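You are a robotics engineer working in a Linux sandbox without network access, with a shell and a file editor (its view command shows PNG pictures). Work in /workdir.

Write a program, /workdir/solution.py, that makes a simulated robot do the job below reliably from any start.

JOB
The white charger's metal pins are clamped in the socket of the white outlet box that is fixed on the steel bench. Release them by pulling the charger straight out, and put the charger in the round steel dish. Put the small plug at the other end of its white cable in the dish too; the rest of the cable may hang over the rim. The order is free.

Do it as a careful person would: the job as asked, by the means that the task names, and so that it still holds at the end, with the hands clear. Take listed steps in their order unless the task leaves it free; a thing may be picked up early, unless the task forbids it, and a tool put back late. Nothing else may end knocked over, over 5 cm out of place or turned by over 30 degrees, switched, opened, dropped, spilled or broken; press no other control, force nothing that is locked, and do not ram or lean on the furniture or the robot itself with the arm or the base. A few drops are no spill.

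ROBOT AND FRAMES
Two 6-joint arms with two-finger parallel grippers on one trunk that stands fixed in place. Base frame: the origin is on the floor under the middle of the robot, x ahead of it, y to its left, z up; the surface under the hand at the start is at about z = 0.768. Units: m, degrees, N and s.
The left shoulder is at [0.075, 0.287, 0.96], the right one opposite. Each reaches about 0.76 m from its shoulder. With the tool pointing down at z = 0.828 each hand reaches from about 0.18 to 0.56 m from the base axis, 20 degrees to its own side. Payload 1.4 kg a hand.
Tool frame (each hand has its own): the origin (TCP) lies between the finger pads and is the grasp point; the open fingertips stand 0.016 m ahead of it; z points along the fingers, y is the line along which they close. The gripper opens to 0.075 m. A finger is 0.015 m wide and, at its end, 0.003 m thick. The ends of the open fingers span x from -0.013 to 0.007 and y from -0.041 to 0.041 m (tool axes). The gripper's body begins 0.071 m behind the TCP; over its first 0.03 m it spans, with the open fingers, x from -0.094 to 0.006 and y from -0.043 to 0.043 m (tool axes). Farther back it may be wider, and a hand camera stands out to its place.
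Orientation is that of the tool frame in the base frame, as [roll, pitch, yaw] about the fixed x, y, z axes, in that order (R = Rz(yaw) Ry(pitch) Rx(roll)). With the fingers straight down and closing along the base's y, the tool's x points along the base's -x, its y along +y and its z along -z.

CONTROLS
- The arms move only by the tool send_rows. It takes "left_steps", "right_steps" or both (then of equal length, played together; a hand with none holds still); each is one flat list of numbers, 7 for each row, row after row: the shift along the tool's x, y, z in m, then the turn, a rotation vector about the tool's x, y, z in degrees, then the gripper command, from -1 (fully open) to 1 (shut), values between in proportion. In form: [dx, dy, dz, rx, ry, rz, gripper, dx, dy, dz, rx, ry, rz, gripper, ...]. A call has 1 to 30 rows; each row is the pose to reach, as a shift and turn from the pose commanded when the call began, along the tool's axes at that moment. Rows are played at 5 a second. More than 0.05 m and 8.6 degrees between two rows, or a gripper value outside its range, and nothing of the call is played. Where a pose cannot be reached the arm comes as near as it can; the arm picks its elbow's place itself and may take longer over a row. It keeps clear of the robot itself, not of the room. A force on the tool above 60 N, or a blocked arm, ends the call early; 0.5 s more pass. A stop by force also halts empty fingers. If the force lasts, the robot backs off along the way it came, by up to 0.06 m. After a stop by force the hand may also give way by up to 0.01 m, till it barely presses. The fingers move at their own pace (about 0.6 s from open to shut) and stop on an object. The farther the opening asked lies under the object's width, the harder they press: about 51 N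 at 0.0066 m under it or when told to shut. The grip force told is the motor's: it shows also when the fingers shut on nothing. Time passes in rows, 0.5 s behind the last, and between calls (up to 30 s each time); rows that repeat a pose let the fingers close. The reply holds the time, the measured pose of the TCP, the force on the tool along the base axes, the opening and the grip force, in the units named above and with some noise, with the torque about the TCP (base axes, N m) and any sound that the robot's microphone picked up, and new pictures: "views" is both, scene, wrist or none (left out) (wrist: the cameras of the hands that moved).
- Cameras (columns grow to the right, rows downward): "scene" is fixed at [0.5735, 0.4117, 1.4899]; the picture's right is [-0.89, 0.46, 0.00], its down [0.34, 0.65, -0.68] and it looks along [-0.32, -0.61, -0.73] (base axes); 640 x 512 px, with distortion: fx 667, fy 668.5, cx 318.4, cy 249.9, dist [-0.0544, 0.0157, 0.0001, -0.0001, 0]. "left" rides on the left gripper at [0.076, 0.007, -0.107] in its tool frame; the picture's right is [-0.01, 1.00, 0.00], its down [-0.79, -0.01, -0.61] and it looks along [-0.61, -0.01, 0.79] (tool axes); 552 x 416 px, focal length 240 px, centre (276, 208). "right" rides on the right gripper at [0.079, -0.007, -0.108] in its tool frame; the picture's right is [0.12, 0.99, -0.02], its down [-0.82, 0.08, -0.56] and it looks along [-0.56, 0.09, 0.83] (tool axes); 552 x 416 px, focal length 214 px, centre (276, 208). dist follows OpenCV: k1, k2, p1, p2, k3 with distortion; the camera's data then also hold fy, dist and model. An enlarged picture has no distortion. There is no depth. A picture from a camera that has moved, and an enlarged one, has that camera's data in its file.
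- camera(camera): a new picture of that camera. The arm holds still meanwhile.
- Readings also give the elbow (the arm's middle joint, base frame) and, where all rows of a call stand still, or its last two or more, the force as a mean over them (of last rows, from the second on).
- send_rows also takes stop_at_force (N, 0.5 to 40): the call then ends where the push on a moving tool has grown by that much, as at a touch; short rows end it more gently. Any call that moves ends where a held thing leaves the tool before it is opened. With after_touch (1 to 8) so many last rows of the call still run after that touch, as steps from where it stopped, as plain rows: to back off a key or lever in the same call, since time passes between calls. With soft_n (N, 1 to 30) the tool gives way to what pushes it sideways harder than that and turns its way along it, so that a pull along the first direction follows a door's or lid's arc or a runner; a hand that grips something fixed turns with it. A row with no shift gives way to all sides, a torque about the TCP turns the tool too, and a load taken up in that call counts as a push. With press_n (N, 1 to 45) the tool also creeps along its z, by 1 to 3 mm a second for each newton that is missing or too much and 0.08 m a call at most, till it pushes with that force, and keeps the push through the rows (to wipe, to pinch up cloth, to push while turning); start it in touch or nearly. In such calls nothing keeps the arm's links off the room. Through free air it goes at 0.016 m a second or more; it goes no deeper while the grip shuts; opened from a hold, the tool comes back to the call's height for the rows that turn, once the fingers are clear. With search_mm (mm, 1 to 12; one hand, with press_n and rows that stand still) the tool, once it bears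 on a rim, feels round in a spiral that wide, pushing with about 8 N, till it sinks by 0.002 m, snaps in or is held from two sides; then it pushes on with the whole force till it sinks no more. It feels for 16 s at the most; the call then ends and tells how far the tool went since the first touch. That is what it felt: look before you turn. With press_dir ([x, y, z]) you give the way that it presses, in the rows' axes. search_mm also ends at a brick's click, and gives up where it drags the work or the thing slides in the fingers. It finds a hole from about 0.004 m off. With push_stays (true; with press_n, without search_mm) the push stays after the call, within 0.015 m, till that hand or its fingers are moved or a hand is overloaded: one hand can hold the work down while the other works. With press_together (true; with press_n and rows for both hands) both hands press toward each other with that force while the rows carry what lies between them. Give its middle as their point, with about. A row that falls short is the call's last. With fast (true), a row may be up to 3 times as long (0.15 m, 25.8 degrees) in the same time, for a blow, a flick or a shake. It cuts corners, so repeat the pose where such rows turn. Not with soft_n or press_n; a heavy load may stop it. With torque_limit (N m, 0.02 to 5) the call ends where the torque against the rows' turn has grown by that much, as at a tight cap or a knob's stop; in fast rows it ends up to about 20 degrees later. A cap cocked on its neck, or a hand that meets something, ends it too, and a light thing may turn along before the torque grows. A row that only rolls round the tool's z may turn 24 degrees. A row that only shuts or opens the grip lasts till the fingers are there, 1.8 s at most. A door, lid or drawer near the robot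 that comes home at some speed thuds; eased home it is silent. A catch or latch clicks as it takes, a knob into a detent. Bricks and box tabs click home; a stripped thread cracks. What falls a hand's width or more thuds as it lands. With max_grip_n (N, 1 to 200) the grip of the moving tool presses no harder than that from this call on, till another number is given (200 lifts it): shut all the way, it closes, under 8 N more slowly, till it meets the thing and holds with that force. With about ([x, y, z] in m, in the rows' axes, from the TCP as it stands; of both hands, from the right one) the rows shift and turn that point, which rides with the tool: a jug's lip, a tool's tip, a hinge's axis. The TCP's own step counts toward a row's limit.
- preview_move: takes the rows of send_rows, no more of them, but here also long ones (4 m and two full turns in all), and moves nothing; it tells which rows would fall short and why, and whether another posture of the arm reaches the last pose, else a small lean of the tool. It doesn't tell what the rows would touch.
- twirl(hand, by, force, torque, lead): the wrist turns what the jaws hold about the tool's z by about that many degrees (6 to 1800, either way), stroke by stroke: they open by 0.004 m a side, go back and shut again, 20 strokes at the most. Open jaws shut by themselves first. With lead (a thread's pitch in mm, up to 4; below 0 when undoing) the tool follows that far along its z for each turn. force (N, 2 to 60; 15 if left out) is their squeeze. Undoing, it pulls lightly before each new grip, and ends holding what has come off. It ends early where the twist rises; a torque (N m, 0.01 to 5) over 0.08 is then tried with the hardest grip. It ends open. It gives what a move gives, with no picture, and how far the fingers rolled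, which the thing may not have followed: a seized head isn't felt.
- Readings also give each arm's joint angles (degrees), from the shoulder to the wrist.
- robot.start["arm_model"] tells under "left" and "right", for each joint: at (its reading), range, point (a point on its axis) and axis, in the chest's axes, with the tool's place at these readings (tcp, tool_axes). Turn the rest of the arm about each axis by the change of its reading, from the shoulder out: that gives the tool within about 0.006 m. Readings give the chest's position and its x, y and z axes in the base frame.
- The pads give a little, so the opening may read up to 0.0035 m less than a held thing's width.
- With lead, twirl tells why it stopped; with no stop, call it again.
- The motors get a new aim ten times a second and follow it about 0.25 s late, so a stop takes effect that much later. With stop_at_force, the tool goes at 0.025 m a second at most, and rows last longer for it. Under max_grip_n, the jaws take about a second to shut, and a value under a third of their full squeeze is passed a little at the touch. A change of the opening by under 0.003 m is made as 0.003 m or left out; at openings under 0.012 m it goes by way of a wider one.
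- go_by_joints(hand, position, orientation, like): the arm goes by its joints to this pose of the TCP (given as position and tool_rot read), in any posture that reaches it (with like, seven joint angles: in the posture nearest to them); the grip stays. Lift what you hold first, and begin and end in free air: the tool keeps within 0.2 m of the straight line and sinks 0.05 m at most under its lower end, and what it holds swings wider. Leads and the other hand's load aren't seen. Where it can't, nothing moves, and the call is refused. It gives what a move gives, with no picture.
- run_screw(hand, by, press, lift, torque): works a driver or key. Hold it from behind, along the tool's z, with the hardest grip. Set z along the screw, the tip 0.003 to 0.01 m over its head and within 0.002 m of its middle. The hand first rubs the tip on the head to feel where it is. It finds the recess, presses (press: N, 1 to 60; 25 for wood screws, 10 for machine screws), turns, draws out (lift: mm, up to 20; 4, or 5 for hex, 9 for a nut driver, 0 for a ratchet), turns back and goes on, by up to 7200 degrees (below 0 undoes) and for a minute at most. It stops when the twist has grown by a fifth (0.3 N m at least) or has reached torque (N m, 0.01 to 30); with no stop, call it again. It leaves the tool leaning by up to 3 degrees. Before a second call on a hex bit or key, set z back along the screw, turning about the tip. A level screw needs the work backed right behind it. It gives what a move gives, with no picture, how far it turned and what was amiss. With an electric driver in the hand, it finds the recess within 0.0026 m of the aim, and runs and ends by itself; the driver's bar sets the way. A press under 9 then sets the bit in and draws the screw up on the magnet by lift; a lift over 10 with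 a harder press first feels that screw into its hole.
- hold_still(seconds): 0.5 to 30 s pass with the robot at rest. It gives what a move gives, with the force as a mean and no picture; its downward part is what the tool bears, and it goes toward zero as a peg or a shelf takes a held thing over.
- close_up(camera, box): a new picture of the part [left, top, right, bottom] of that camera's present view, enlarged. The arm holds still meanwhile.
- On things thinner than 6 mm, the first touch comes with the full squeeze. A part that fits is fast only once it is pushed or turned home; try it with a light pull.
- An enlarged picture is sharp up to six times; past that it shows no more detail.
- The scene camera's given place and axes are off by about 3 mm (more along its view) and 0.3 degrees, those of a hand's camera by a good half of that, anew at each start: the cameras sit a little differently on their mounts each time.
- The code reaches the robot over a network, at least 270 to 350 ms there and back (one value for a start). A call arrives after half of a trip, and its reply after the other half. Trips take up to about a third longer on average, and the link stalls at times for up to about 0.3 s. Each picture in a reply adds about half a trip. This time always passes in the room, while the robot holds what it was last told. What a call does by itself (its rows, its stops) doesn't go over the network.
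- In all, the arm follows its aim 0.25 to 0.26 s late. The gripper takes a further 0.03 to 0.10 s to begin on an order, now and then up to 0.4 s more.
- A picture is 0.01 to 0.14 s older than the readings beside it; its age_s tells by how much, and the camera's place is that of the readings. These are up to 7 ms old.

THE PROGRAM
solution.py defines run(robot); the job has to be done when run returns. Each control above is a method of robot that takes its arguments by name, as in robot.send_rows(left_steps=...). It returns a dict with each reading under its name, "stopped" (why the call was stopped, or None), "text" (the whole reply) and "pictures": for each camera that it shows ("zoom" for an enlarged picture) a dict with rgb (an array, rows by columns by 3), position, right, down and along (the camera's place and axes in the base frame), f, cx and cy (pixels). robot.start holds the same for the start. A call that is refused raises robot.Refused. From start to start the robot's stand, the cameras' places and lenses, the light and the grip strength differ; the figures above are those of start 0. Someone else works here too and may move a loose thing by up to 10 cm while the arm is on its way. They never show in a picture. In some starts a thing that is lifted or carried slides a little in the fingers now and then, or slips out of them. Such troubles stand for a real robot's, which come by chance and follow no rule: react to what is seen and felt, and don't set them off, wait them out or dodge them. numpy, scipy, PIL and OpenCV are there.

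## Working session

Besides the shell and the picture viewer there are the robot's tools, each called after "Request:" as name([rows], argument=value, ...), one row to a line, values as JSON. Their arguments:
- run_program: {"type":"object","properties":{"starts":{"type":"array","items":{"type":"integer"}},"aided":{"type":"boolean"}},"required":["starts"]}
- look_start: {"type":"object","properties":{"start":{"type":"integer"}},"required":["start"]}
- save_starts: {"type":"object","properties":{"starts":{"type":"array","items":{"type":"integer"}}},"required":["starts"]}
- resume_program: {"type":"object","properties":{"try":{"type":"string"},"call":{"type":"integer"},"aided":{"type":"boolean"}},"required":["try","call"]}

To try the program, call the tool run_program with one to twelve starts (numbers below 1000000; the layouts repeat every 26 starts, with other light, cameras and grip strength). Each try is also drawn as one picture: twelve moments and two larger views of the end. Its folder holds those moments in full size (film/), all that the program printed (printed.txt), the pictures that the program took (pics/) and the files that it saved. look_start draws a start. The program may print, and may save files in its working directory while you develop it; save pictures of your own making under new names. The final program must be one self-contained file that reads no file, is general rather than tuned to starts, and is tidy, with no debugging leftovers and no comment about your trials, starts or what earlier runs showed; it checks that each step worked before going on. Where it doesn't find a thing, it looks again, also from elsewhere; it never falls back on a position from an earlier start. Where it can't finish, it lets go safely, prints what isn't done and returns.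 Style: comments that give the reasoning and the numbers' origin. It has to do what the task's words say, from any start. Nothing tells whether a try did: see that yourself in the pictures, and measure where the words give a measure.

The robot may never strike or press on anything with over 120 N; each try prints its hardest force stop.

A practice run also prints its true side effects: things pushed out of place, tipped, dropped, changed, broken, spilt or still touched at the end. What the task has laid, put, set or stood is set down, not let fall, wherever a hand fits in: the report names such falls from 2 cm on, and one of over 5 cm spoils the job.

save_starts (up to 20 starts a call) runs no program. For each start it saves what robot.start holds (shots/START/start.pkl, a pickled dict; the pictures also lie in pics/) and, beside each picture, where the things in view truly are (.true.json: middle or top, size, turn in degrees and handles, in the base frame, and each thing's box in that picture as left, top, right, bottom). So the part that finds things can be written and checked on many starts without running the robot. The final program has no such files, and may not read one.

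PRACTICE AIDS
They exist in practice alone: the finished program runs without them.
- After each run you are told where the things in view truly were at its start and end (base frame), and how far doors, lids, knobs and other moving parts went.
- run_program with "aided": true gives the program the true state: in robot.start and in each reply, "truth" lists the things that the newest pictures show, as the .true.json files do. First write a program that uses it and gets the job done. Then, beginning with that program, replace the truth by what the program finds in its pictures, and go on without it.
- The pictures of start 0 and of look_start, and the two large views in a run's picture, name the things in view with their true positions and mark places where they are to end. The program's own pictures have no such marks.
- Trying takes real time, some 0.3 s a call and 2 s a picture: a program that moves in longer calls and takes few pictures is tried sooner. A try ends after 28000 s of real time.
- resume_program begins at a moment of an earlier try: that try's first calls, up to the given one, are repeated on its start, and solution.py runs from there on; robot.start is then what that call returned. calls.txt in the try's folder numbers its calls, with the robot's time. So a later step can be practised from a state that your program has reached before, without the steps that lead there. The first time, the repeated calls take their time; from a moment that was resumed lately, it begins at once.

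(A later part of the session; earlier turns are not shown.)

View /workdir/dev/m0.png

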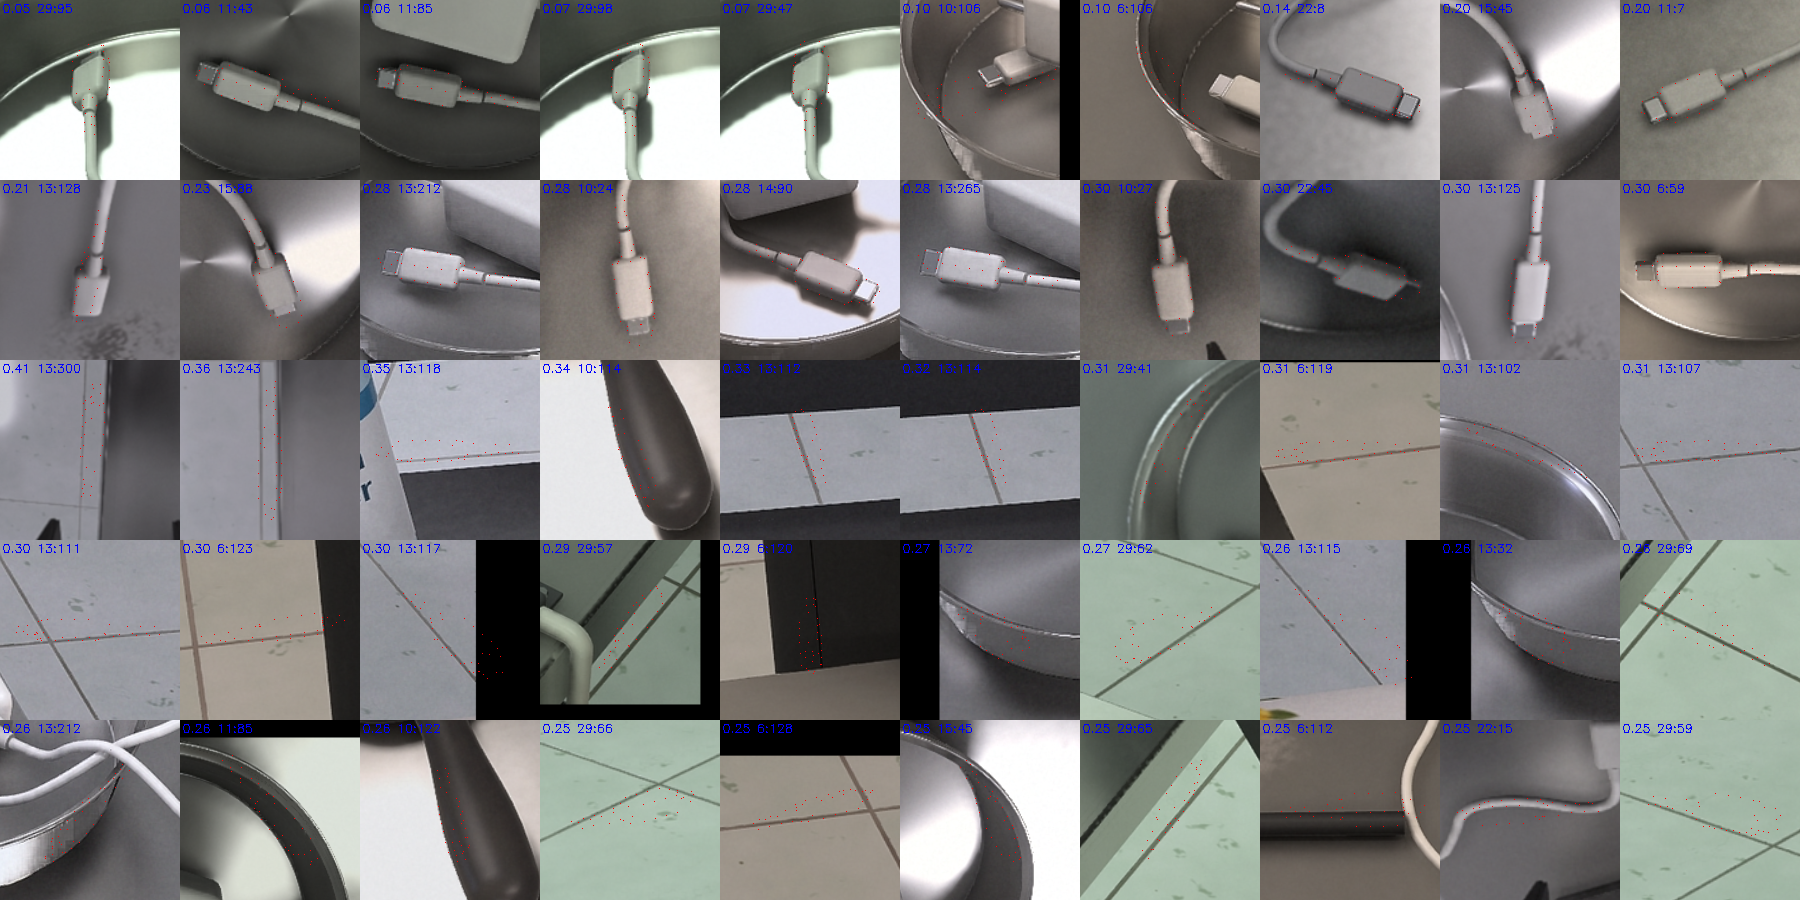

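```bash
cd /workdir && ls && ls dev && cat dev/mk.sh && wc -l dev/*.py && cat dev/vis.py
```

```text
dev
pics
runs
shots
solution.py
start0
b13.pkl
b13.png
b14.pkl
b14.png
b15.pkl
b15.png
b25.pkl
b25.png
b29.pkl
b29.png
b6.pkl
b6.png
calib.py
cand
cands.py
comp.py
exp.py
exp2.py
feat.py
final.py
geo.py
hook.py
job.py
kin.py
m.png
m0.png
m1.png
m2.png
m3.png
m4.png
mk.sh
mkset.py
mont.py
mot.py
mot_old.py
res.py
set
show.py
t1.py
t2.py
t3.py
t4.py
t5.py
t6.py
v1.py
vis.py
vis_old.py
cd /workdir; cat dev/vis.py dev/mot.py dev/job.py > dev/final.py; cat dev/final.py dev/hook.py > solution.py; python3 -c "import solution"; rm -rf __pycache__
    37 dev/calib.py
    29 dev/cands.py
    14 dev/comp.py
    46 dev/exp.py
    22 dev/exp2.py
    23 dev/feat.py
   970 dev/final.py
    17 dev/geo.py
    51 dev/hook.py
   391 dev/job.py
    29 dev/kin.py
    14 dev/mkset.py
    15 dev/mont.py
   195 dev/mot.py
   124 dev/mot_old.py
    16 dev/res.py
    11 dev/show.py
    21 dev/t1.py
    22 dev/t2.py
    34 dev/t3.py
    18 dev/t4.py
    13 dev/t5.py
    14 dev/t6.py
    17 dev/v1.py
   380 dev/vis.py
   227 dev/vis_old.py
  2750 total
from dataclasses import dataclass, replace

import cv2
import numpy as np
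from scipy.spatial.transform import Rotation

X, Y, Z = np.eye(3)
FULL_OPENING = 0.075
FINGER = np.array([[0.006, -0.1, 0.025], [0.006, -0.058, 0.025], [0.006, -0.029, 0.011], [0.006, -0.008, 0.007],
                   [0.005, 0.015, 0.003], [-0.011, 0.013, 0.003], [-0.03, -0.005, 0.007], [-0.05, -0.024, 0.01],
                   [-0.07, -0.038, 0.014], [-0.09, -0.046, 0.018], [-0.094, -0.1, 0.025]])


# ------------------------------------------------------------------------------------------ geometry

def unit(v):
    return v / np.maximum(np.linalg.norm(v, axis=-1, keepdims=True), 1e-12)


def dot(a, b):
    return (a * b).sum(-1)


def flat(v):
    """The length of vectors as seen from above."""
    return np.hypot(v[..., 0], v[..., 1])


def bearing(v):
    return np.degrees(np.arctan2(v[..., 1], v[..., 0]))


def wrap(degrees):
    return (degrees + 180) % 360 - 180


def turn(axis, degrees):
    return cv2.Rodrigues(axis * np.radians(degrees))[0]


def turn_of(matrix):
    return Rotation.from_matrix(matrix).as_rotvec(degrees=True)


def grid(*values):
    """All combinations of the values, one to a row."""
    return np.stack(np.meshgrid(*values, indexing='ij'), -1).reshape(-1, len(values))


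def lattice(low, high):
    return grid(*np.linspace(low, high, 3).T)


def upright(heading, lean=0.0, roll=0.0):
    """Tool axes with the fingers down and their wings (tool -x) toward the heading, which the tips lean to."""
    angles = np.stack(np.broadcast_arrays(heading, roll, np.negative(lean)), -1)
    return Rotation.from_euler('ZXY', angles, degrees=True).as_matrix() * [-1, 1, -1]


# ------------------------------------------------------------------------------------------ pictures

class View:
    """A picture with its camera. Only edges are used: on glaring steel, white may look light or dark."""

    AXES = 'right', 'down', 'along'
    BINS = 12

    def __init__(self, picture):
        self.grey = picture['rgb'].astype(np.float32).mean(2)
        self.eye = np.array(picture['position'], float)
        self.axes = np.array([picture[name] for name in self.AXES], float)
        self.focal = np.array([picture['f'], picture.get('fy', picture['f'])])
        self.centre = np.array([picture['cx'], picture['cy']])
        self.dist = picture.get('dist')
        self.size = np.array(self.grey.shape[::-1])
        self.clear = np.ones(self.grey.shape, np.uint8)
        smooth = cv2.GaussianBlur(self.grey, (0, 0), 1.0)
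        self.slope = np.dstack([cv2.Scharr(smooth, -1, 1, 0), cv2.Scharr(smooth, -1, 0, 1)]) / 32
        self.faint = max(3 * np.median(np.linalg.norm(self.slope, axis=2)), 1.0)  # what the grain reaches
        self.fields = {}

    def project(self, points):
        local = (points - self.eye) @ self.axes.T
        plane = local[..., :2] / np.maximum(local[..., 2:], 1e-3)
        if self.dist is not None:
            r2 = np.minimum((plane ** 2).sum(-1, keepdims=True), 2)
            plane = plane * (1 + r2 * (self.dist[0] + r2 * (self.dist[1] + r2 * self.dist[4])))
        return plane * self.focal + self.centre

    def scale(self, point):
        """Pixels to the metre at that point."""
        return self.focal[0] / max((point - self.eye) @ self.axes[2], 0.02)

    def hide(self, points):
        """Marks what a convex body covers as telling nothing."""
        hull = cv2.convexHull(np.clip(self.project(points), -2e4, 2e4).astype(np.int32))
        cv2.fillConvexPoly(self.clear, hull, 0)
        cv2.polylines(self.clear, [hull], True, 0, int(self.focal[0] * 0.04))

    def index(self, pixels, margin=2):
        """Rows, columns, and whether the picture shows these pixels."""
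        at = np.rint(pixels).astype(int)
        inside = ((at >= margin) & (at < self.size - margin)).all(-1)
        at = at * inside[..., None]
        return at[..., 1], at[..., 0], inside & (self.clear[at[..., 1], at[..., 0]] > 0)

    def field(self, slack):
        """For each pixel and direction, how surely an edge runs that way within `slack` pixels."""
        slack = round(2 ** (round(2 * np.log2(max(slack, 1))) / 2), 1)
        if slack not in self.fields:
            steep = np.linalg.norm(self.slope, axis=2)
            whole = [np.rint(self.slope[..., k] * 64).astype(np.int16) for k in (0, 1)]
            thin = cv2.Canny(*whole, 32 * self.faint, 32 * self.faint, L2gradient=True)
            angle = np.arctan2(self.slope[..., 0], -self.slope[..., 1])
            strength = (thin > 0) * self.clear * steep ** 2 / (steep ** 2 + self.faint ** 2)
            layers = [strength * np.cos(angle - np.pi * k / self.BINS) ** 16 for k in range(self.BINS)]
            layers = [cv2.GaussianBlur(layer.astype(np.float32), (0, 0), slack) for layer in layers]
            layers = np.minimum(np.dstack(layers) * slack * np.sqrt(2 * np.pi), 1)
            self.fields[slack] = layers - layers.mean(2, keepdims=True)  # clutter has no one direction
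        return self.fields[slack]

    def response(self, points, tangents, slack):
        pixels = self.project(points)
        way = self.project(points + 0.001 * tangents) - pixels
        k = np.rint(bearing(way) * self.BINS / 180).astype(int) % self.BINS
        rows, columns, shown = self.index(pixels)
        return self.field(slack)[rows, columns, k] * shown, shown

    def nearest_edges(self, points, tangents, reach):
        """For bits of outline: their pixels, their normals, how far along these an edge lies, and how good it is."""
        pixels = self.project(points)
        normal = unit(self.project(points + 0.001 * tangents) - pixels)[:, ::-1] * [1, -1]
        steps = np.arange(-np.ceil(2 * reach) - 1, np.ceil(2 * reach) + 1.1, 0.5)
        probes = (pixels[:, None] + steps[:, None] * normal[:, None]).astype(np.float32)
        slope = cv2.remap(self.slope, probes, None, cv2.INTER_LINEAR, borderMode=cv2.BORDER_REPLICATE)
        across = dot(slope, normal[:, None]) ** 2
        good = across / (across + self.faint ** 2) * (across / (dot(slope, slope) + 1e-9)) ** 6
        good[:, 1:-1] *= (across[:, 1:-1] >= across[:, :-2]) & (across[:, 1:-1] > across[:, 2:])
        good[:, [0, -1]] = 0
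        good *= np.exp(-0.5 * (steps / reach) ** 2)
        return pixels, normal, steps[good.argmax(1)], good.max(1) * self.index(pixels)[2]


# -------------------------------------------------------------------------------------------- things

class Blocks:
    """A shape of rounded blocks, each (x from, x to, half width, z from, z to, edge radius, weight)."""

    def __init__(self, blocks, spacing):
        self.limits = np.array([[[b[0], -b[2], b[3]], [b[1], b[2], b[4]]] for b in blocks])
        rows = []
        for number, ((low, high), (*_, radius, weight)) in enumerate(zip(self.limits, blocks)):
            half = (high - low) / 2 - radius
            for k, a, b in grid([0, 1, 2], [-1, 1], [-1, 1]):
                along, first, second = np.roll(np.eye(3), -k, 0) * [[1], [a], [b]]
                count = round(2 * half[k] / spacing)
                for share in (2 * np.arange(count) + 1) / max(count, 1) - 1:
                    core = (low + high) / 2 + half * (first + second + share * along)
                    rows.append([*core, *along, *first, *second, radius, weight, number])
        rows = np.array(rows)
        self.core, self.along, self.first, self.second = np.split(rows[:, :12], 4, 1)
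        self.radius, self.weight, self.owner = rows[:, 12:].T

    def edges(self, eye):
        """Points, directions and weights of the edges seen from the eye. Inner creases are often faint."""
        sight = unit(eye - self.core) + 1e-9
        a, b = dot(self.first, sight)[:, None], dot(self.second, sight)[:, None]
        crease = (a > 0) & (b > 0)
        outward = unit(np.where(crease, self.first + self.second, self.first * abs(b) + self.second * abs(a)))
        points = self.core + self.radius[:, None] * outward
        weights = self.weight * np.where(crease, 0.5, (a > 0) | (b > 0))[:, 0]
        for number, (low, high) in enumerate(self.limits):
            t = (np.array([low + 0.0004, high - 0.0004])[:, None] - points) / sight
            enter, leave = t.min(0).max(1), t.max(0).min(1)
            weights = weights * ((self.owner == number) | (leave < np.maximum(enter, 0)))
        return points[weights > 0], self.along[weights > 0], weights[weights > 0]

    def likeness(self, view, thing):
        return 1.0

    def distance(self, points):
        """From the nearest block; negative inside it."""
        over = np.maximum(self.limits[:, 0] - points[..., None, :], points[..., None, :] - self.limits[:, 1])
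        return (np.linalg.norm(np.maximum(over, 0), axis=-1) + np.minimum(over.max(-1), 0)).min(-1)


class CableEnd(Blocks):
    """Charger or plug, about the middle of its white body: blocks on one axis, each (x from, x to, width, height,
    edge radius, weight). They are the body, the strain relief toward +x, the metal toward -x, and some cable."""

    def __init__(self, blocks, spacing):
        super().__init__([(a, b, w / 2, -h / 2, h / 2, *rest) for a, b, w, h, *rest in blocks], spacing)
        self.half = self.limits[0, 1]
        self.body = np.concatenate([lattice(low, high) for low, high in self.limits[:3]])

    def face(self, eye, along, across):
        """Points on that long face of the body which shows best."""
        normal, way = (Z, Y) if abs(eye[2]) * self.half[1] > abs(eye[1]) * self.half[2] else (Y, Z)
        return (grid(along, across) @ [X, way] + np.sign(eye @ normal) * normal) * self.half

    def edges(self, eye):
        """Any bundle of lines fits the long sides. So the ends count double, and lines that run on past the
        ends or over the face count against."""
        points, tangents, weights = super().edges(eye)
        body = abs(points[:, 0]) < self.half[0] + 1e-6
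        sides = body & (tangents[:, 0] > 0)
        beyond = points[sides] + np.copysign(1.3 * self.half[0], points[sides, :1]) * X
        over = self.face(eye, np.linspace(-0.7, 0.7, 5), [-0.25, 0.25])
        against = np.r_[0.7 * weights[sides], [0.06 * weights[sides].sum()] * len(over)]
        return (np.r_[points, beyond, over], np.r_[tangents, [X] * len(against)],
                np.r_[weights * (1 + (body & ~sides)), -against])

    def likeness(self, view, thing):
        """The face and the strain relief are of one matt plastic: even to within a few percent."""
        face = self.face(thing.to_own(view.eye), np.linspace(-0.75, 0.75, 6), np.linspace(-0.5, 0.5, 4))
        relief = self.limits[1, 1] * X - np.linspace(0.002, 0.006, 4)[:, None] * X
        rows, columns, shown = view.index(view.project(np.r_[thing.to_base(face), thing.to_base(relief) + 0.001 * Z]))
        grey = view.grey[rows, columns]
        return shown.mean() / (1 + (grey.std() / (0.12 * grey.mean() + 1)) ** 2)


class Bowl:
    """The dish at its usual size: rim, floor, and the floor's height over the bench."""

    RADIUS, HEIGHT, FLOOR_RADIUS, FLOOR = 0.074, 0.0415, 0.062, 0.0125

    def edges(self, eye):
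        angle = np.linspace(0, 2 * np.pi, 72, endpoint=False)
        ring = np.c_[np.cos(angle), np.sin(angle), 0 * angle]
        floor = ring * self.FLOOR_RADIUS + self.FLOOR * Z
        sight = eye - floor
        seen = flat(floor + sight * (self.HEIGHT - self.FLOOR) / sight[:, 2:]) < self.RADIUS - 0.005
        points = np.r_[ring * self.RADIUS + (self.HEIGHT - 0.001) * Z, floor[seen]]
        return points, np.cross(Z, np.r_[ring, ring[seen]]), np.ones(len(points))

    def likeness(self, view, thing):
        return 1.0

    def distance(self, points):
        """From the sloping wall."""
        wall = np.array([self.RADIUS - self.FLOOR_RADIUS, self.HEIGHT - self.FLOOR])
        off = np.stack([flat(points) - self.FLOOR_RADIUS, points[..., 2] - self.FLOOR], -1)
        return flat(off - np.clip(off @ wall / (wall @ wall), -0.4, 1)[..., None] * wall) - 0.002


@dataclass(eq=False)
class Thing:
    """A shape at a pose."""

    shape: object
    place: np.ndarray
    axes: np.ndarray
    size: float = 1.0
    score: float = 0.0

    def to_base(self, points):
        return self.place + np.multiply(points, self.size) @ self.axes.T

    def to_own(self, points):
        return (points - self.place) @ self.axes / self.size

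    def within(self, place, axes):
        """The same thing, told in the frame of that pose."""
        return replace(self, place=(self.place - place) @ axes, axes=axes.T @ self.axes)

    def carried(self, place, axes):
        return replace(self, place=place + axes @ self.place, axes=axes @ self.axes)

    def changed(self, change, pivot):
        """Shifted, turned (radians) about the pivot and enlarged by seven numbers."""
        grown = replace(self, place=(self.place - pivot) * (1 + change[6]), size=self.size * (1 + change[6]))
        return grown.carried(pivot + change[:3], cv2.Rodrigues(change[3:6])[0])

    def distance(self, points):
        return self.shape.distance(self.to_own(points)) * self.size

    def edges(self, view):
        points, tangents, weights = self.shape.edges(self.to_own(view.eye))
        return self.to_base(points), tangents @ self.axes.T, weights / max(np.maximum(weights, 0).sum(), 1e-9)

    def match(self, view):
        """How well the picture bears the pose out. Up to two fifths of the thing may be out of sight."""
        points, tangents, weights = self.edges(view)
        response, shown = view.response(points, tangents, 1.4)
        return response @ weights / max(shown @ np.maximum(weights, 0), 0.6) * self.shape.likeness(view, self)


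def snap(view, thing, pivot, spread, change, slack):
    """Draws the outline onto the nearest edges, by least squares with a shrinking reach."""
    for reach in np.geomspace(max(slack, 2), 1.5, 10):
        points, tangents, weights = thing.changed(change, pivot).edges(view)
        pixels, normal, miss, good = view.nearest_edges(points, tangents, reach)
        pull = np.stack([dot(view.project(points + 1e-4 * axis) - pixels, normal) for axis in (X, Y, Z)], 1) / 1e-4
        lever = points - pivot - change[:3]
        slopes = np.c_[pull, np.cross(lever, pull), dot(lever, pull)]
        weighted = slopes.T * np.maximum(weights, 0) * len(weights) * good / reach ** 2
        change = change + np.linalg.solve(weighted @ slopes + np.diag(spread ** -2),
                                          weighted @ miss - change / spread ** 2)
    return change


def fit(view, thing, spread, slack, pivot=None, tries=200, keep=1):
    """The best pose near a guess. `spread` is the guess's doubt: shifts in m, turns in degrees, size."""
    pivot = thing.place if pivot is None else pivot
    spread = np.maximum(np.r_[spread[:3], np.radians(spread[3:6]), spread[6]], 1e-5)
    changes = np.random.default_rng(0).normal(size=(tries, 7)) * spread
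    changes[0] = 0
    points, tangents, weights = thing.edges(view)
    slack = slack * view.scale(points.mean(0))
    some = slice(None, None, max(len(points) // 100, 1))
    turns = Rotation.from_rotvec(-changes[:, 3:6]).as_matrix()
    moved = pivot + changes[:, None, :3] + (points[some] - pivot) @ turns * (1 + changes[:, 6, None, None])
    scores = view.response(moved, tangents[some] @ turns, slack)[0] @ weights[some]
    found = []
    for change in changes[np.argsort(-scores)[:keep]]:
        change = snap(view, thing, pivot, spread, change, slack)
        found.append(thing.changed(change, pivot))
        found[-1].score = found[-1].match(view) - 0.003 * ((change / spread) ** 2).sum()
    return max(found, key=lambda one: one.score)


def sweep(view, variants, low, high, step, keep):
    """Slides each variant over a level grid and returns the best poses. The variants share their look-ups,
    which are rounded to the grid and to 15 degrees."""
    middle, count = (low + high) / 2, ((high - low)[:2] / step).astype(int)
    outlines = [variant.carried(middle, np.eye(3)).edges(view) for variant in variants]
    pad = int(max(flat(points - middle).max() for points, _, _ in outlines) / step) + 2
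    cells = low + step * grid(*(np.arange(-pad, n + pad) for n in count), [0]).reshape(*(count + 2 * pad), 3)
    slack = 0.7 * step * view.scale(middle)
    layers, best, which = {}, np.full(count, -1, np.float32), np.zeros(count, int)
    for number, (points, tangents, weights) in enumerate(outlines):
        total = np.zeros_like(best)
        ways = np.where(abs(tangents[:, 2]) > 0.7, -1, np.rint(bearing(tangents) / 15) % 12)
        for (i, j, level), way, weight in zip(np.rint((points - middle) / step).astype(int), ways, weights):
            if (level, way) not in layers:
                tangent = Z if way < 0 else turn(Z, 15 * way)[:, 0]
                layers[level, way] = view.response(cells + level * step * Z, tangent, slack)[0]
            total += float(weight) * layers[level, way][pad + i:, pad + j:][:count[0], :count[1]]
        which[total > best] = number
        best = np.maximum(best, total)
    peaks = np.argwhere(best == cv2.dilate(best, np.ones((5, 5))))
    peaks = peaks[np.argsort(-best[tuple(peaks.T)])[:keep]]
    return [variants[which[i, j]].carried(cells[pad + i, pad + j], np.eye(3)) for i, j in peaks]


@dataclass(eq=False)
class Kind:
    """How to look for one kind of thing."""

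    name: str
    variants: list  # the ways in which it may stand on the plane z = 0
    step: float  # of the search grid, m
    detail: float  # pixels to the metre at which it is judged
    spread: list  # for fit
    least: float  # score that counts as found


def lying(shape, rolls):
    frames = [turn(Z, yaw) @ turn(X, roll) for yaw, roll in grid(range(0, 360, 10), rolls)]
    return [Thing(shape, abs(axes[2]) @ shape.half * Z, axes) for axes in frames]


# Sizes as measured in enlarged pictures. The outlet's origin is under its face plate, with x out of the socket.
BOX_BLOCKS = [(-0.0595, -0.0085, 0.0455, 0, 0.0975, 0.0025, 1),  # housing
              (-0.0085, 0, 0.0415, 0.0105, 0.094, 0.0015, 1),  # face plate
              (-0.0545, -0.0155, 0.0595, 0, 0.002, 0.0005, 0.6)]  # feet
SEAT = np.array([0.02325, 0, 0.039])  # where the charger's origin is while it is plugged in
EMPTY_OUTLET = Blocks(BOX_BLOCKS, 0.005)
FULL_OUTLET = Blocks(BOX_BLOCKS + [(0, 0.0465, 0.019, 0.039, 0.065, 0.0045, 1)], 0.005)
CHARGER_SHAPE = CableEnd([(-0.02325, 0.02325, 0.038, 0.026, 0.0045, 1), (0.021, 0.0345, 0.006, 0.006, 0.0029, 2),
                          (-0.04, -0.02325, 0.021, 0.004, 0.001, 0), (0.033, 0.05, 0.003, 0.003, 0.0014, 2)], 0.003)
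PLUG_SHAPE = CableEnd([(-0.0104, 0.0104, 0.0114, 0.0064, 0.0013, 1), (0.009, 0.019, 0.0042, 0.0042, 0.002, 1.3),
                       (-0.0178, -0.0104, 0.0082, 0.0024, 0.001, 0.4), (0.017, 0.032, 0.003, 0.003, 0.0014, 0.8)], 0.0015)

OUTLET = Kind('outlet box', [Thing(FULL_OUTLET, 0 * Z, turn(Z, yaw)) for yaw in range(0, 360, 6)],
              0.003, 1500, [0.005, 0.005, 0.005, 0, 0, 3, 0], 0.3)
DISH = Kind('dish', [Thing(Bowl(), 0 * Z, np.eye(3), size) for size in np.arange(0.9, 1.13, 0.02)],
            0.002, 1500, [0.002, 0.002, 0.001, 0, 0, 0, 0.015], 0.3)
CHARGER = Kind('charger', lying(CHARGER_SHAPE, [0, 90]), 0.002, 1500, [0.002, 0.002, 0.003, 6, 6, 4, 0], 0.25)
PLUG = Kind('plug', lying(PLUG_SHAPE, [0, 45, 90, 135]), 0.001, 2400, [0.002, 0.002, 0.003, 10, 10, 5, 0], 0.22)
```

```bash
cd /workdir && cat dev/mot.py dev/hook.py
```

```text
# ---------------------------------------------------------------------------------------------- arms

class Trouble(Exception):
    """A step did not work out. The job answers by letting go safely and looking again."""


class Arm:
    """Closed-form kinematics. Angles in degrees: swing, lift, elbow, wrist pitch, wrist yaw, spin."""

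    def __init__(self, start, name):
        model = start['arm_model'][name]
        real = np.any(model['axis'], axis=1)
        chest, origin = np.array(start['chest axes']), np.array(start['chest position'])
        points, axes = np.array(model['point'])[real] @ chest + origin, unit(np.array(model['axis'])[real] @ chest)
        tcp, tool = np.array(model['tcp']) @ chest + origin, (np.array(model['tool_axes']) @ chest).T
        self.base, shoulder, elbow, wrist = points[:4]
        cross = points[5] + axes[5] * ((points[4] - points[5]) @ axes[5])  # where the last two axes meet
        self.cross = (cross - tcp) @ tool
        self.shoulder = np.array([np.hypot(*(shoulder - self.base)[:2]), shoulder[2]])
        self.links = np.linalg.norm([elbow - shoulder, wrist - elbow, cross - wrist], axis=1)
        side = unit(np.cross(Z, cross - self.base))
        sense = np.sign((axes * [Z, side, side, side, np.cross(cross - wrist, side), -tool[:, 2]]).sum(1))
        travel = np.array(model['range'])[real] - np.array(model['at'])[real, None]
        self.low, self.high = np.sort(self.solve(tcp, tool)[0][:, None] + sense[:, None] * travel).T

    def solve(self, place, axes):
        """Angles for tool poses, and the reach left in m. Beyond its reach the arm points at the pose."""
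        upper, fore, short = self.links
        cross = place + axes @ self.cross
        side = unit(np.cross(Z, cross - self.base))
        finger, wing = axes[..., 2], -axes[..., 0]
        link = unit(finger - dot(finger, side)[..., None] * side)
        ahead = np.cross(link, side)
        spin = np.arctan2(dot(np.cross(wing, ahead), finger), dot(wing, ahead))
        pitch = np.pi - np.arctan2(dot(link, np.cross(side, Z)), -link[..., 2])
        out = flat(cross - self.base) - short * np.sin(pitch) - self.shoulder[0]
        up = cross[..., 2] - short * np.cos(pitch) - self.shoulder[1]
        span = np.hypot(out, up)
        bend = np.arccos(np.clip((span ** 2 - upper ** 2 - fore ** 2) / (2 * upper * fore), -1, 0.99))
        lift = np.arctan2(out, up) - np.arctan2(fore * np.sin(bend), upper + fore * np.cos(bend))
        angles = [np.arctan2(-side[..., 0], side[..., 1]), lift, bend, pitch - lift - bend, np.arcsin(dot(finger, side)), spin]
        return np.degrees(np.stack(angles, -1)), upper + fore - span

    def pose(self, angles):
        slopes = np.radians(np.cumsum(angles[1:4]))
        out, up = self.shoulder + np.array([np.sin(slopes), np.cos(slopes)]) @ self.links
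        swing = turn(Z, angles[0])
        axes = swing @ turn(Y, angles[1:4].sum()) @ turn(X, -angles[4]) @ turn(Z, -angles[5])
        return self.base * [1, 1, 0] + swing @ [out, 0, up] - axes @ self.cross, axes

    def jacobian(self, angles, point):
        """Shift (m) of a point given in the tool frame, and turn (degrees), per degree of each joint."""
        place, axes = self.pose(angles)
        nudged = [self.pose(angles + 1e-3 * joint) for joint in np.eye(6)]
        return np.transpose([np.r_[p - place + (a - axes) @ point, turn_of(a @ axes.T)] for p, a in nudged]) / 1e-3


class Hand:
    """One arm with its gripper and camera.

    The fingers truly lie millimetres and degrees from where they are read. That error is kept as `bias`:
    an offset for each joint, which carries over from posture to posture, and a shift, which takes up the
    scene camera's own error. All poses that go in and out are true ones in this sense.
    """

    def __init__(self, robot, name):
        self.robot, self.name, self.arm = robot, name, Arm(robot.start, name)
        self.bias = np.zeros(9)
        self.doubt = np.diag([1, 3, 5, 5, 3, 3, 0.005, 0.005, 0.005]) ** 2
        self.calibrated = False
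        self.load = None  # the held Thing, in the tool frame
        self.note(robot.start)
        self.aim, self.opening = self.joints, self.width
        place, axes = self.arm.pose(self.joints)
        self.picture = robot.start['pictures'][name]
        self.mount = np.array([self.picture['position'] - place, *(self.picture[k] for k in View.AXES)]) @ axes

    def note(self, reply):
        self.reply = reply
        axes = Rotation.from_euler('xyz', reply[self.name + '_tool_rot'], degrees=True).as_matrix()
        self.joints = self.arm.solve(np.array(reply[self.name + '_position']), axes)[0]
        self.width = reply[self.name + '_grip_width']

    def pose(self, joints=None):
        place, axes = self.arm.pose((self.joints if joints is None else joints) + self.bias[:6])
        return place + self.bias[6:], axes

    def joints_for(self, place, axes):
        return self.arm.solve(place - self.bias[6:], axes)[0] - self.bias[:6]

    def spare(self, place, axes):
        """How far poses are inside the arm's range, in m; a degree of joint travel counts as 2.5 mm."""
        angles, reach = self.arm.solve(place - self.bias[6:], axes)
        angles = angles - self.bias[:6]
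        return np.minimum(reach, 0.0025 * np.minimum(angles - self.arm.low, self.arm.high - angles).min(-1))

    def learn(self, seen, known, point):
        """Kalman update of the bias: a fixed thing that is `known` was `seen` by the hand's camera."""
        for _ in range(2):  # the second round removes what the linearisation left
            place, axes = self.pose()
            local = seen.within(place, axes)
            slopes = np.c_[self.arm.jacobian(self.joints + self.bias[:6], local.to_base(point)), np.eye(6, 3)]
            miss = np.r_[known.to_base(point) - seen.to_base(point), turn_of(known.axes @ seen.axes.T)]
            self.doubt = self.doubt + np.diag([0.2] * 6 + [0.0015] * 3) ** 2
            noise = np.diag([0.001] * 3 + [0.7] * 3) ** 2
            gain = self.doubt @ slopes.T @ np.linalg.inv(slopes @ self.doubt @ slopes.T + noise)
            self.bias, self.doubt = self.bias + gain @ miss, self.doubt - gain @ slopes @ self.doubt
            seen = local.carried(*self.pose())
        self.calibrated = True

    def body(self, opening):
        """Point clouds in the tool frame: the two fingers, the camera (a 42 mm block) and any load."""
        x, z, thick = np.concatenate([np.linspace(a, b, 3, endpoint=False) for a, b in zip(FINGER, FINGER[1:])]).T
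        finger = np.r_[np.c_[x, opening / 2 + 0 * x, z], np.c_[x, opening / 2 + thick, z]]
        camera = self.mount[0] + lattice([-0.03, -0.022, -0.025], [0.03, 0.022, 0.003]) @ self.mount[1:]
        return [camera, finger, finger * [1, -1, 1]] + ([self.load.to_base(self.load.shape.body)] if self.load else [])

    def view(self, picture=None):
        """A picture of this hand's camera at its true pose, with the fingers and the load masked."""
        place, axes = self.pose()
        eye, *ways = self.mount @ axes.T
        view = View({**(picture or self.picture), 'position': place + eye, **dict(zip(View.AXES, ways))})
        for cloud in self.body(self.width)[1:] + [lattice([-0.094, -0.05, -0.12], [0.006, 0.05, -0.06])]:
            view.hide(place + cloud @ axes.T)
        return view

    def play(self, path, **options):
        """Sends joint aims as rows. They are kept off the joints' ends and off the straight elbow."""
        path = np.clip(path, np.maximum(self.arm.low + 2, [-180, -180, 8, -180, -180, -180]), self.arm.high - 2)
        longest = np.array([0.045, 8.0]) * (3 if options.get('fast') else 1)  # just under a row's limits
        steps = []
        for start, end in zip([self.aim, *path], path):
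            (p, a), (q, b) = self.arm.pose(start), self.arm.pose(end)
            count = int((np.linalg.norm([q - p, turn_of(a.T @ b)], axis=1) / longest).max()) + 1
            steps += list(np.linspace(start, end, count + 1)[1:])
        squeeze = np.clip(1 - 2 * self.opening / FULL_OPENING, -1, 1)
        for first in range(0, len(steps), 30):
            part = steps[first:first + 30]
            origin, frame = self.arm.pose(self.aim)
            rows = [[*(p - origin) @ frame, *turn_of(frame.T @ a), squeeze] for p, a in map(self.arm.pose, part)]
            self.note(self.robot.send_rows(**{self.name + '_steps': np.ravel(rows).tolist()}, **options))
            self.aim = part[-1]
            if self.reply['stopped'] or 'out of reach' in self.reply['text']:
                self.aim = self.joints
                raise Trouble(self.reply['stopped'] or 'a pose was out of reach')

    def go(self, place, axes, pace=0.03, within=None):
        """Moves the TCP in a straight line, `pace` m a row. With `within`, makes up for the joints' friction."""
        goal, start = self.joints_for(place, axes), self.pose(self.aim)[0]
        count = int(max(np.linalg.norm(place - start) / pace, np.abs(goal - self.aim).max() / 8)) + 2
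        path = [self.joints_for(p, self.pose(q)[1])
                for p, q in zip(np.linspace(start, place, count), np.linspace(self.aim, goal, count))]
        self.play(path[1:] + [goal] * 2)
        for _ in range(5 if within else 0):
            if np.linalg.norm(place - self.pose()[0]) < within:
                break
            self.play([self.aim + np.clip(goal - self.joints, -1.5, 1.5)] * 2)

    def grip(self, opening):
        self.opening = opening
        self.play([self.aim] * 4)

    def eased(self, place, axes, pivot):
        """The pose tilted outward about the pivot by as little as brings it well within reach."""
        tilts = np.array([turn(unit(np.cross(place - self.arm.base, Z)), degrees) for degrees in range(0, 56, 2)])
        places, frames = pivot + tilts @ (place - pivot), tilts @ axes
        best = np.minimum(self.spare(places, frames), 0.015).argmax()
        return places[best], frames[best]

    def rise(self, height, pace=0.02):
        """Straight up, till the TCP is that high."""
        place, axes = self.pose(self.aim)
        if place[2] < height - 0.005:
            place = np.r_[place[:2], height]
            self.go(*self.eased(place, axes, place), pace)

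    def touch_down(self, height):
        """Sinks till something carries the hand, which should be with the TCP at about that height.

        The force reading is too rough for this, but the soft arm just stops: 15 mm of aim beyond a touch
        press with some 4 N. Friction can hold it up as long, so a stop that comes early gets 30 mm.
        """
        aims, heights = [self.aim], [self.pose()[0][2]]
        while heights[-1] > height - 0.02:
            place, axes = self.pose(self.aim)
            self.play([self.joints_for(place - 0.005 * Z, axes)])
            aims.append(self.aim)
            heights.append(self.pose()[0][2])
            steps = 3 if heights[-1] < height + 0.008 else 6
            if len(heights) > steps and heights[-1 - steps] - heights[-1] < 0.0013 * steps:
                self.play([aims[-steps]])
                return heights[-1] - height
        raise Trouble('nothing to touch where it was expected')


import pickle as _pickle, traceback as _tb, time as _time
np.set_printoptions(precision=1, suppress=True, linewidth=200)
_out=[]; _looks=[]
_print=print
def print(*a, **k):
    _out.append(' '.join(str(round(x,4)) if isinstance(x,float) else str(x) for x in a)+k.get('end','\n'))
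    if str(a[0])[:1].isupper(): _print(len(_R.log)-1,*a)
class _Logged:
    def __init__(s, robot):
        s._r = robot; s.start = robot.start; s.Refused = robot.Refused; s.log = [('start', {}, robot.start)]
        s.T = {t['name']: t for t in robot.start.get('truth', [])}
    def __getattr__(s, name):
        def call(**k):
            r = getattr(s._r, name)(**k); s.log.append((name, k, r)); s.T.update({t['name']: t for t in r.get('truth', [])})
            if r.get('stopped'): print('   STOP', len(s.log) - 1, r['stopped'])
            if r.get('heard'): print('   heard', len(s.log) - 1, r['heard'])
            return r
        return call
_NAMES={'plug':('charging plug',-0.005,0.0035),'outlet box':('white charger',-0.0205,0.052),'charger':('white charger',0.003,0.013),'dish':('steel parts dish',0,0.021)}
def _err(name,f):
    n,off,dz=_NAMES[name]; t=_R.T.get(n)
    if not t: return '' if not f else f'at {f.place*1000} yaw {bearing(f.axes[:,0]):.0f}'
    if not f: return f"true {t['centre']} {t['yaw']} tilt {t['tilt']}"
    B=turn(Z,t['yaw']-90)
    return f"err {(f.place-(np.array(t['centre'])+B[:,0]*off-dz*Z))*1000} yaw {0 if name=='dish' else wrap(bearing(f.axes[:,0])-t['yaw']+90):.0f} tilt {t['tilt']}"
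def _wrap(cls,name,after):
    old=getattr(cls,name)
    def new(s,*a,**k):
        n=len(_R.log); r=old(s,*a,**k); after(s,r,n,*a,**k); return r
    setattr(cls,name,new)
_wrap(Job,'search',lambda s,r,n,kind,hint,radius,hand=None,**k: print(f'{n}-{len(_R.log)-1} search',kind.name,radius,hand.name if hand else 'scene',r and round(float(r.score),2),_err(kind.name,r)))
_wrap(Job,'sight_outlet',lambda s,r,n,hand,*a: print(n,'sight',hand.name,round(float(r.score),2),hand.bias[:6],hand.bias[6:]*1000,'miss',(r.to_base([0,0,.06])-s.outlet.to_base([0,0,.06]))*1000,turn_of(r.axes@s.outlet.axes.T),'box',_err('outlet box',s.outlet)))
_wrap(Job,'shut_on',lambda s,r,n,hand,*a: print(n,'shut',hand.name,hand.width,'hd/roll/lean',Rotation.from_matrix(hand.pose()[1]*[-1,1,-1]).as_euler('ZXY',degrees=True)*[1,1,-1]))
_wrap(Hand,'touch_down',lambda s,r,n,height,*a: print(n,'touch_down',len(_R.log)-n,round(float(s.pose()[0][2]-height)*1000,1),'hd/roll/lean',Rotation.from_matrix(s.pose()[1]*[-1,1,-1]).as_euler('ZXY',degrees=True)*[1,1,-1]))
_sweep=sweep
def sweep(view,variants,low,high,step,keep):
    kind=[k for k in (PLUG,CHARGER,DISH,OUTLET) if any(variants[0].shape is x for x in k.shapes)][0]
    _looks.append((len(_R.log)-1,kind.name,view.eye,view.axes,np.packbits(view.clear),low,high,dict(_R.T)))
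    return _sweep(view,variants,low,high,step,keep)
_run = run
def run(robot):
    global _R
    _R = _Logged(robot); _out.clear(); _looks.clear(); t=_time.process_time()
    try:
        _run(_R)
    finally:
        _print('cpu',round(_time.process_time()-t))
        open('trace.txt','w').write(''.join(_out))
        _pickle.dump(_R.log, open('log.pkl', 'wb')); _pickle.dump(_looks, open('looks.pkl', 'wb'))
```

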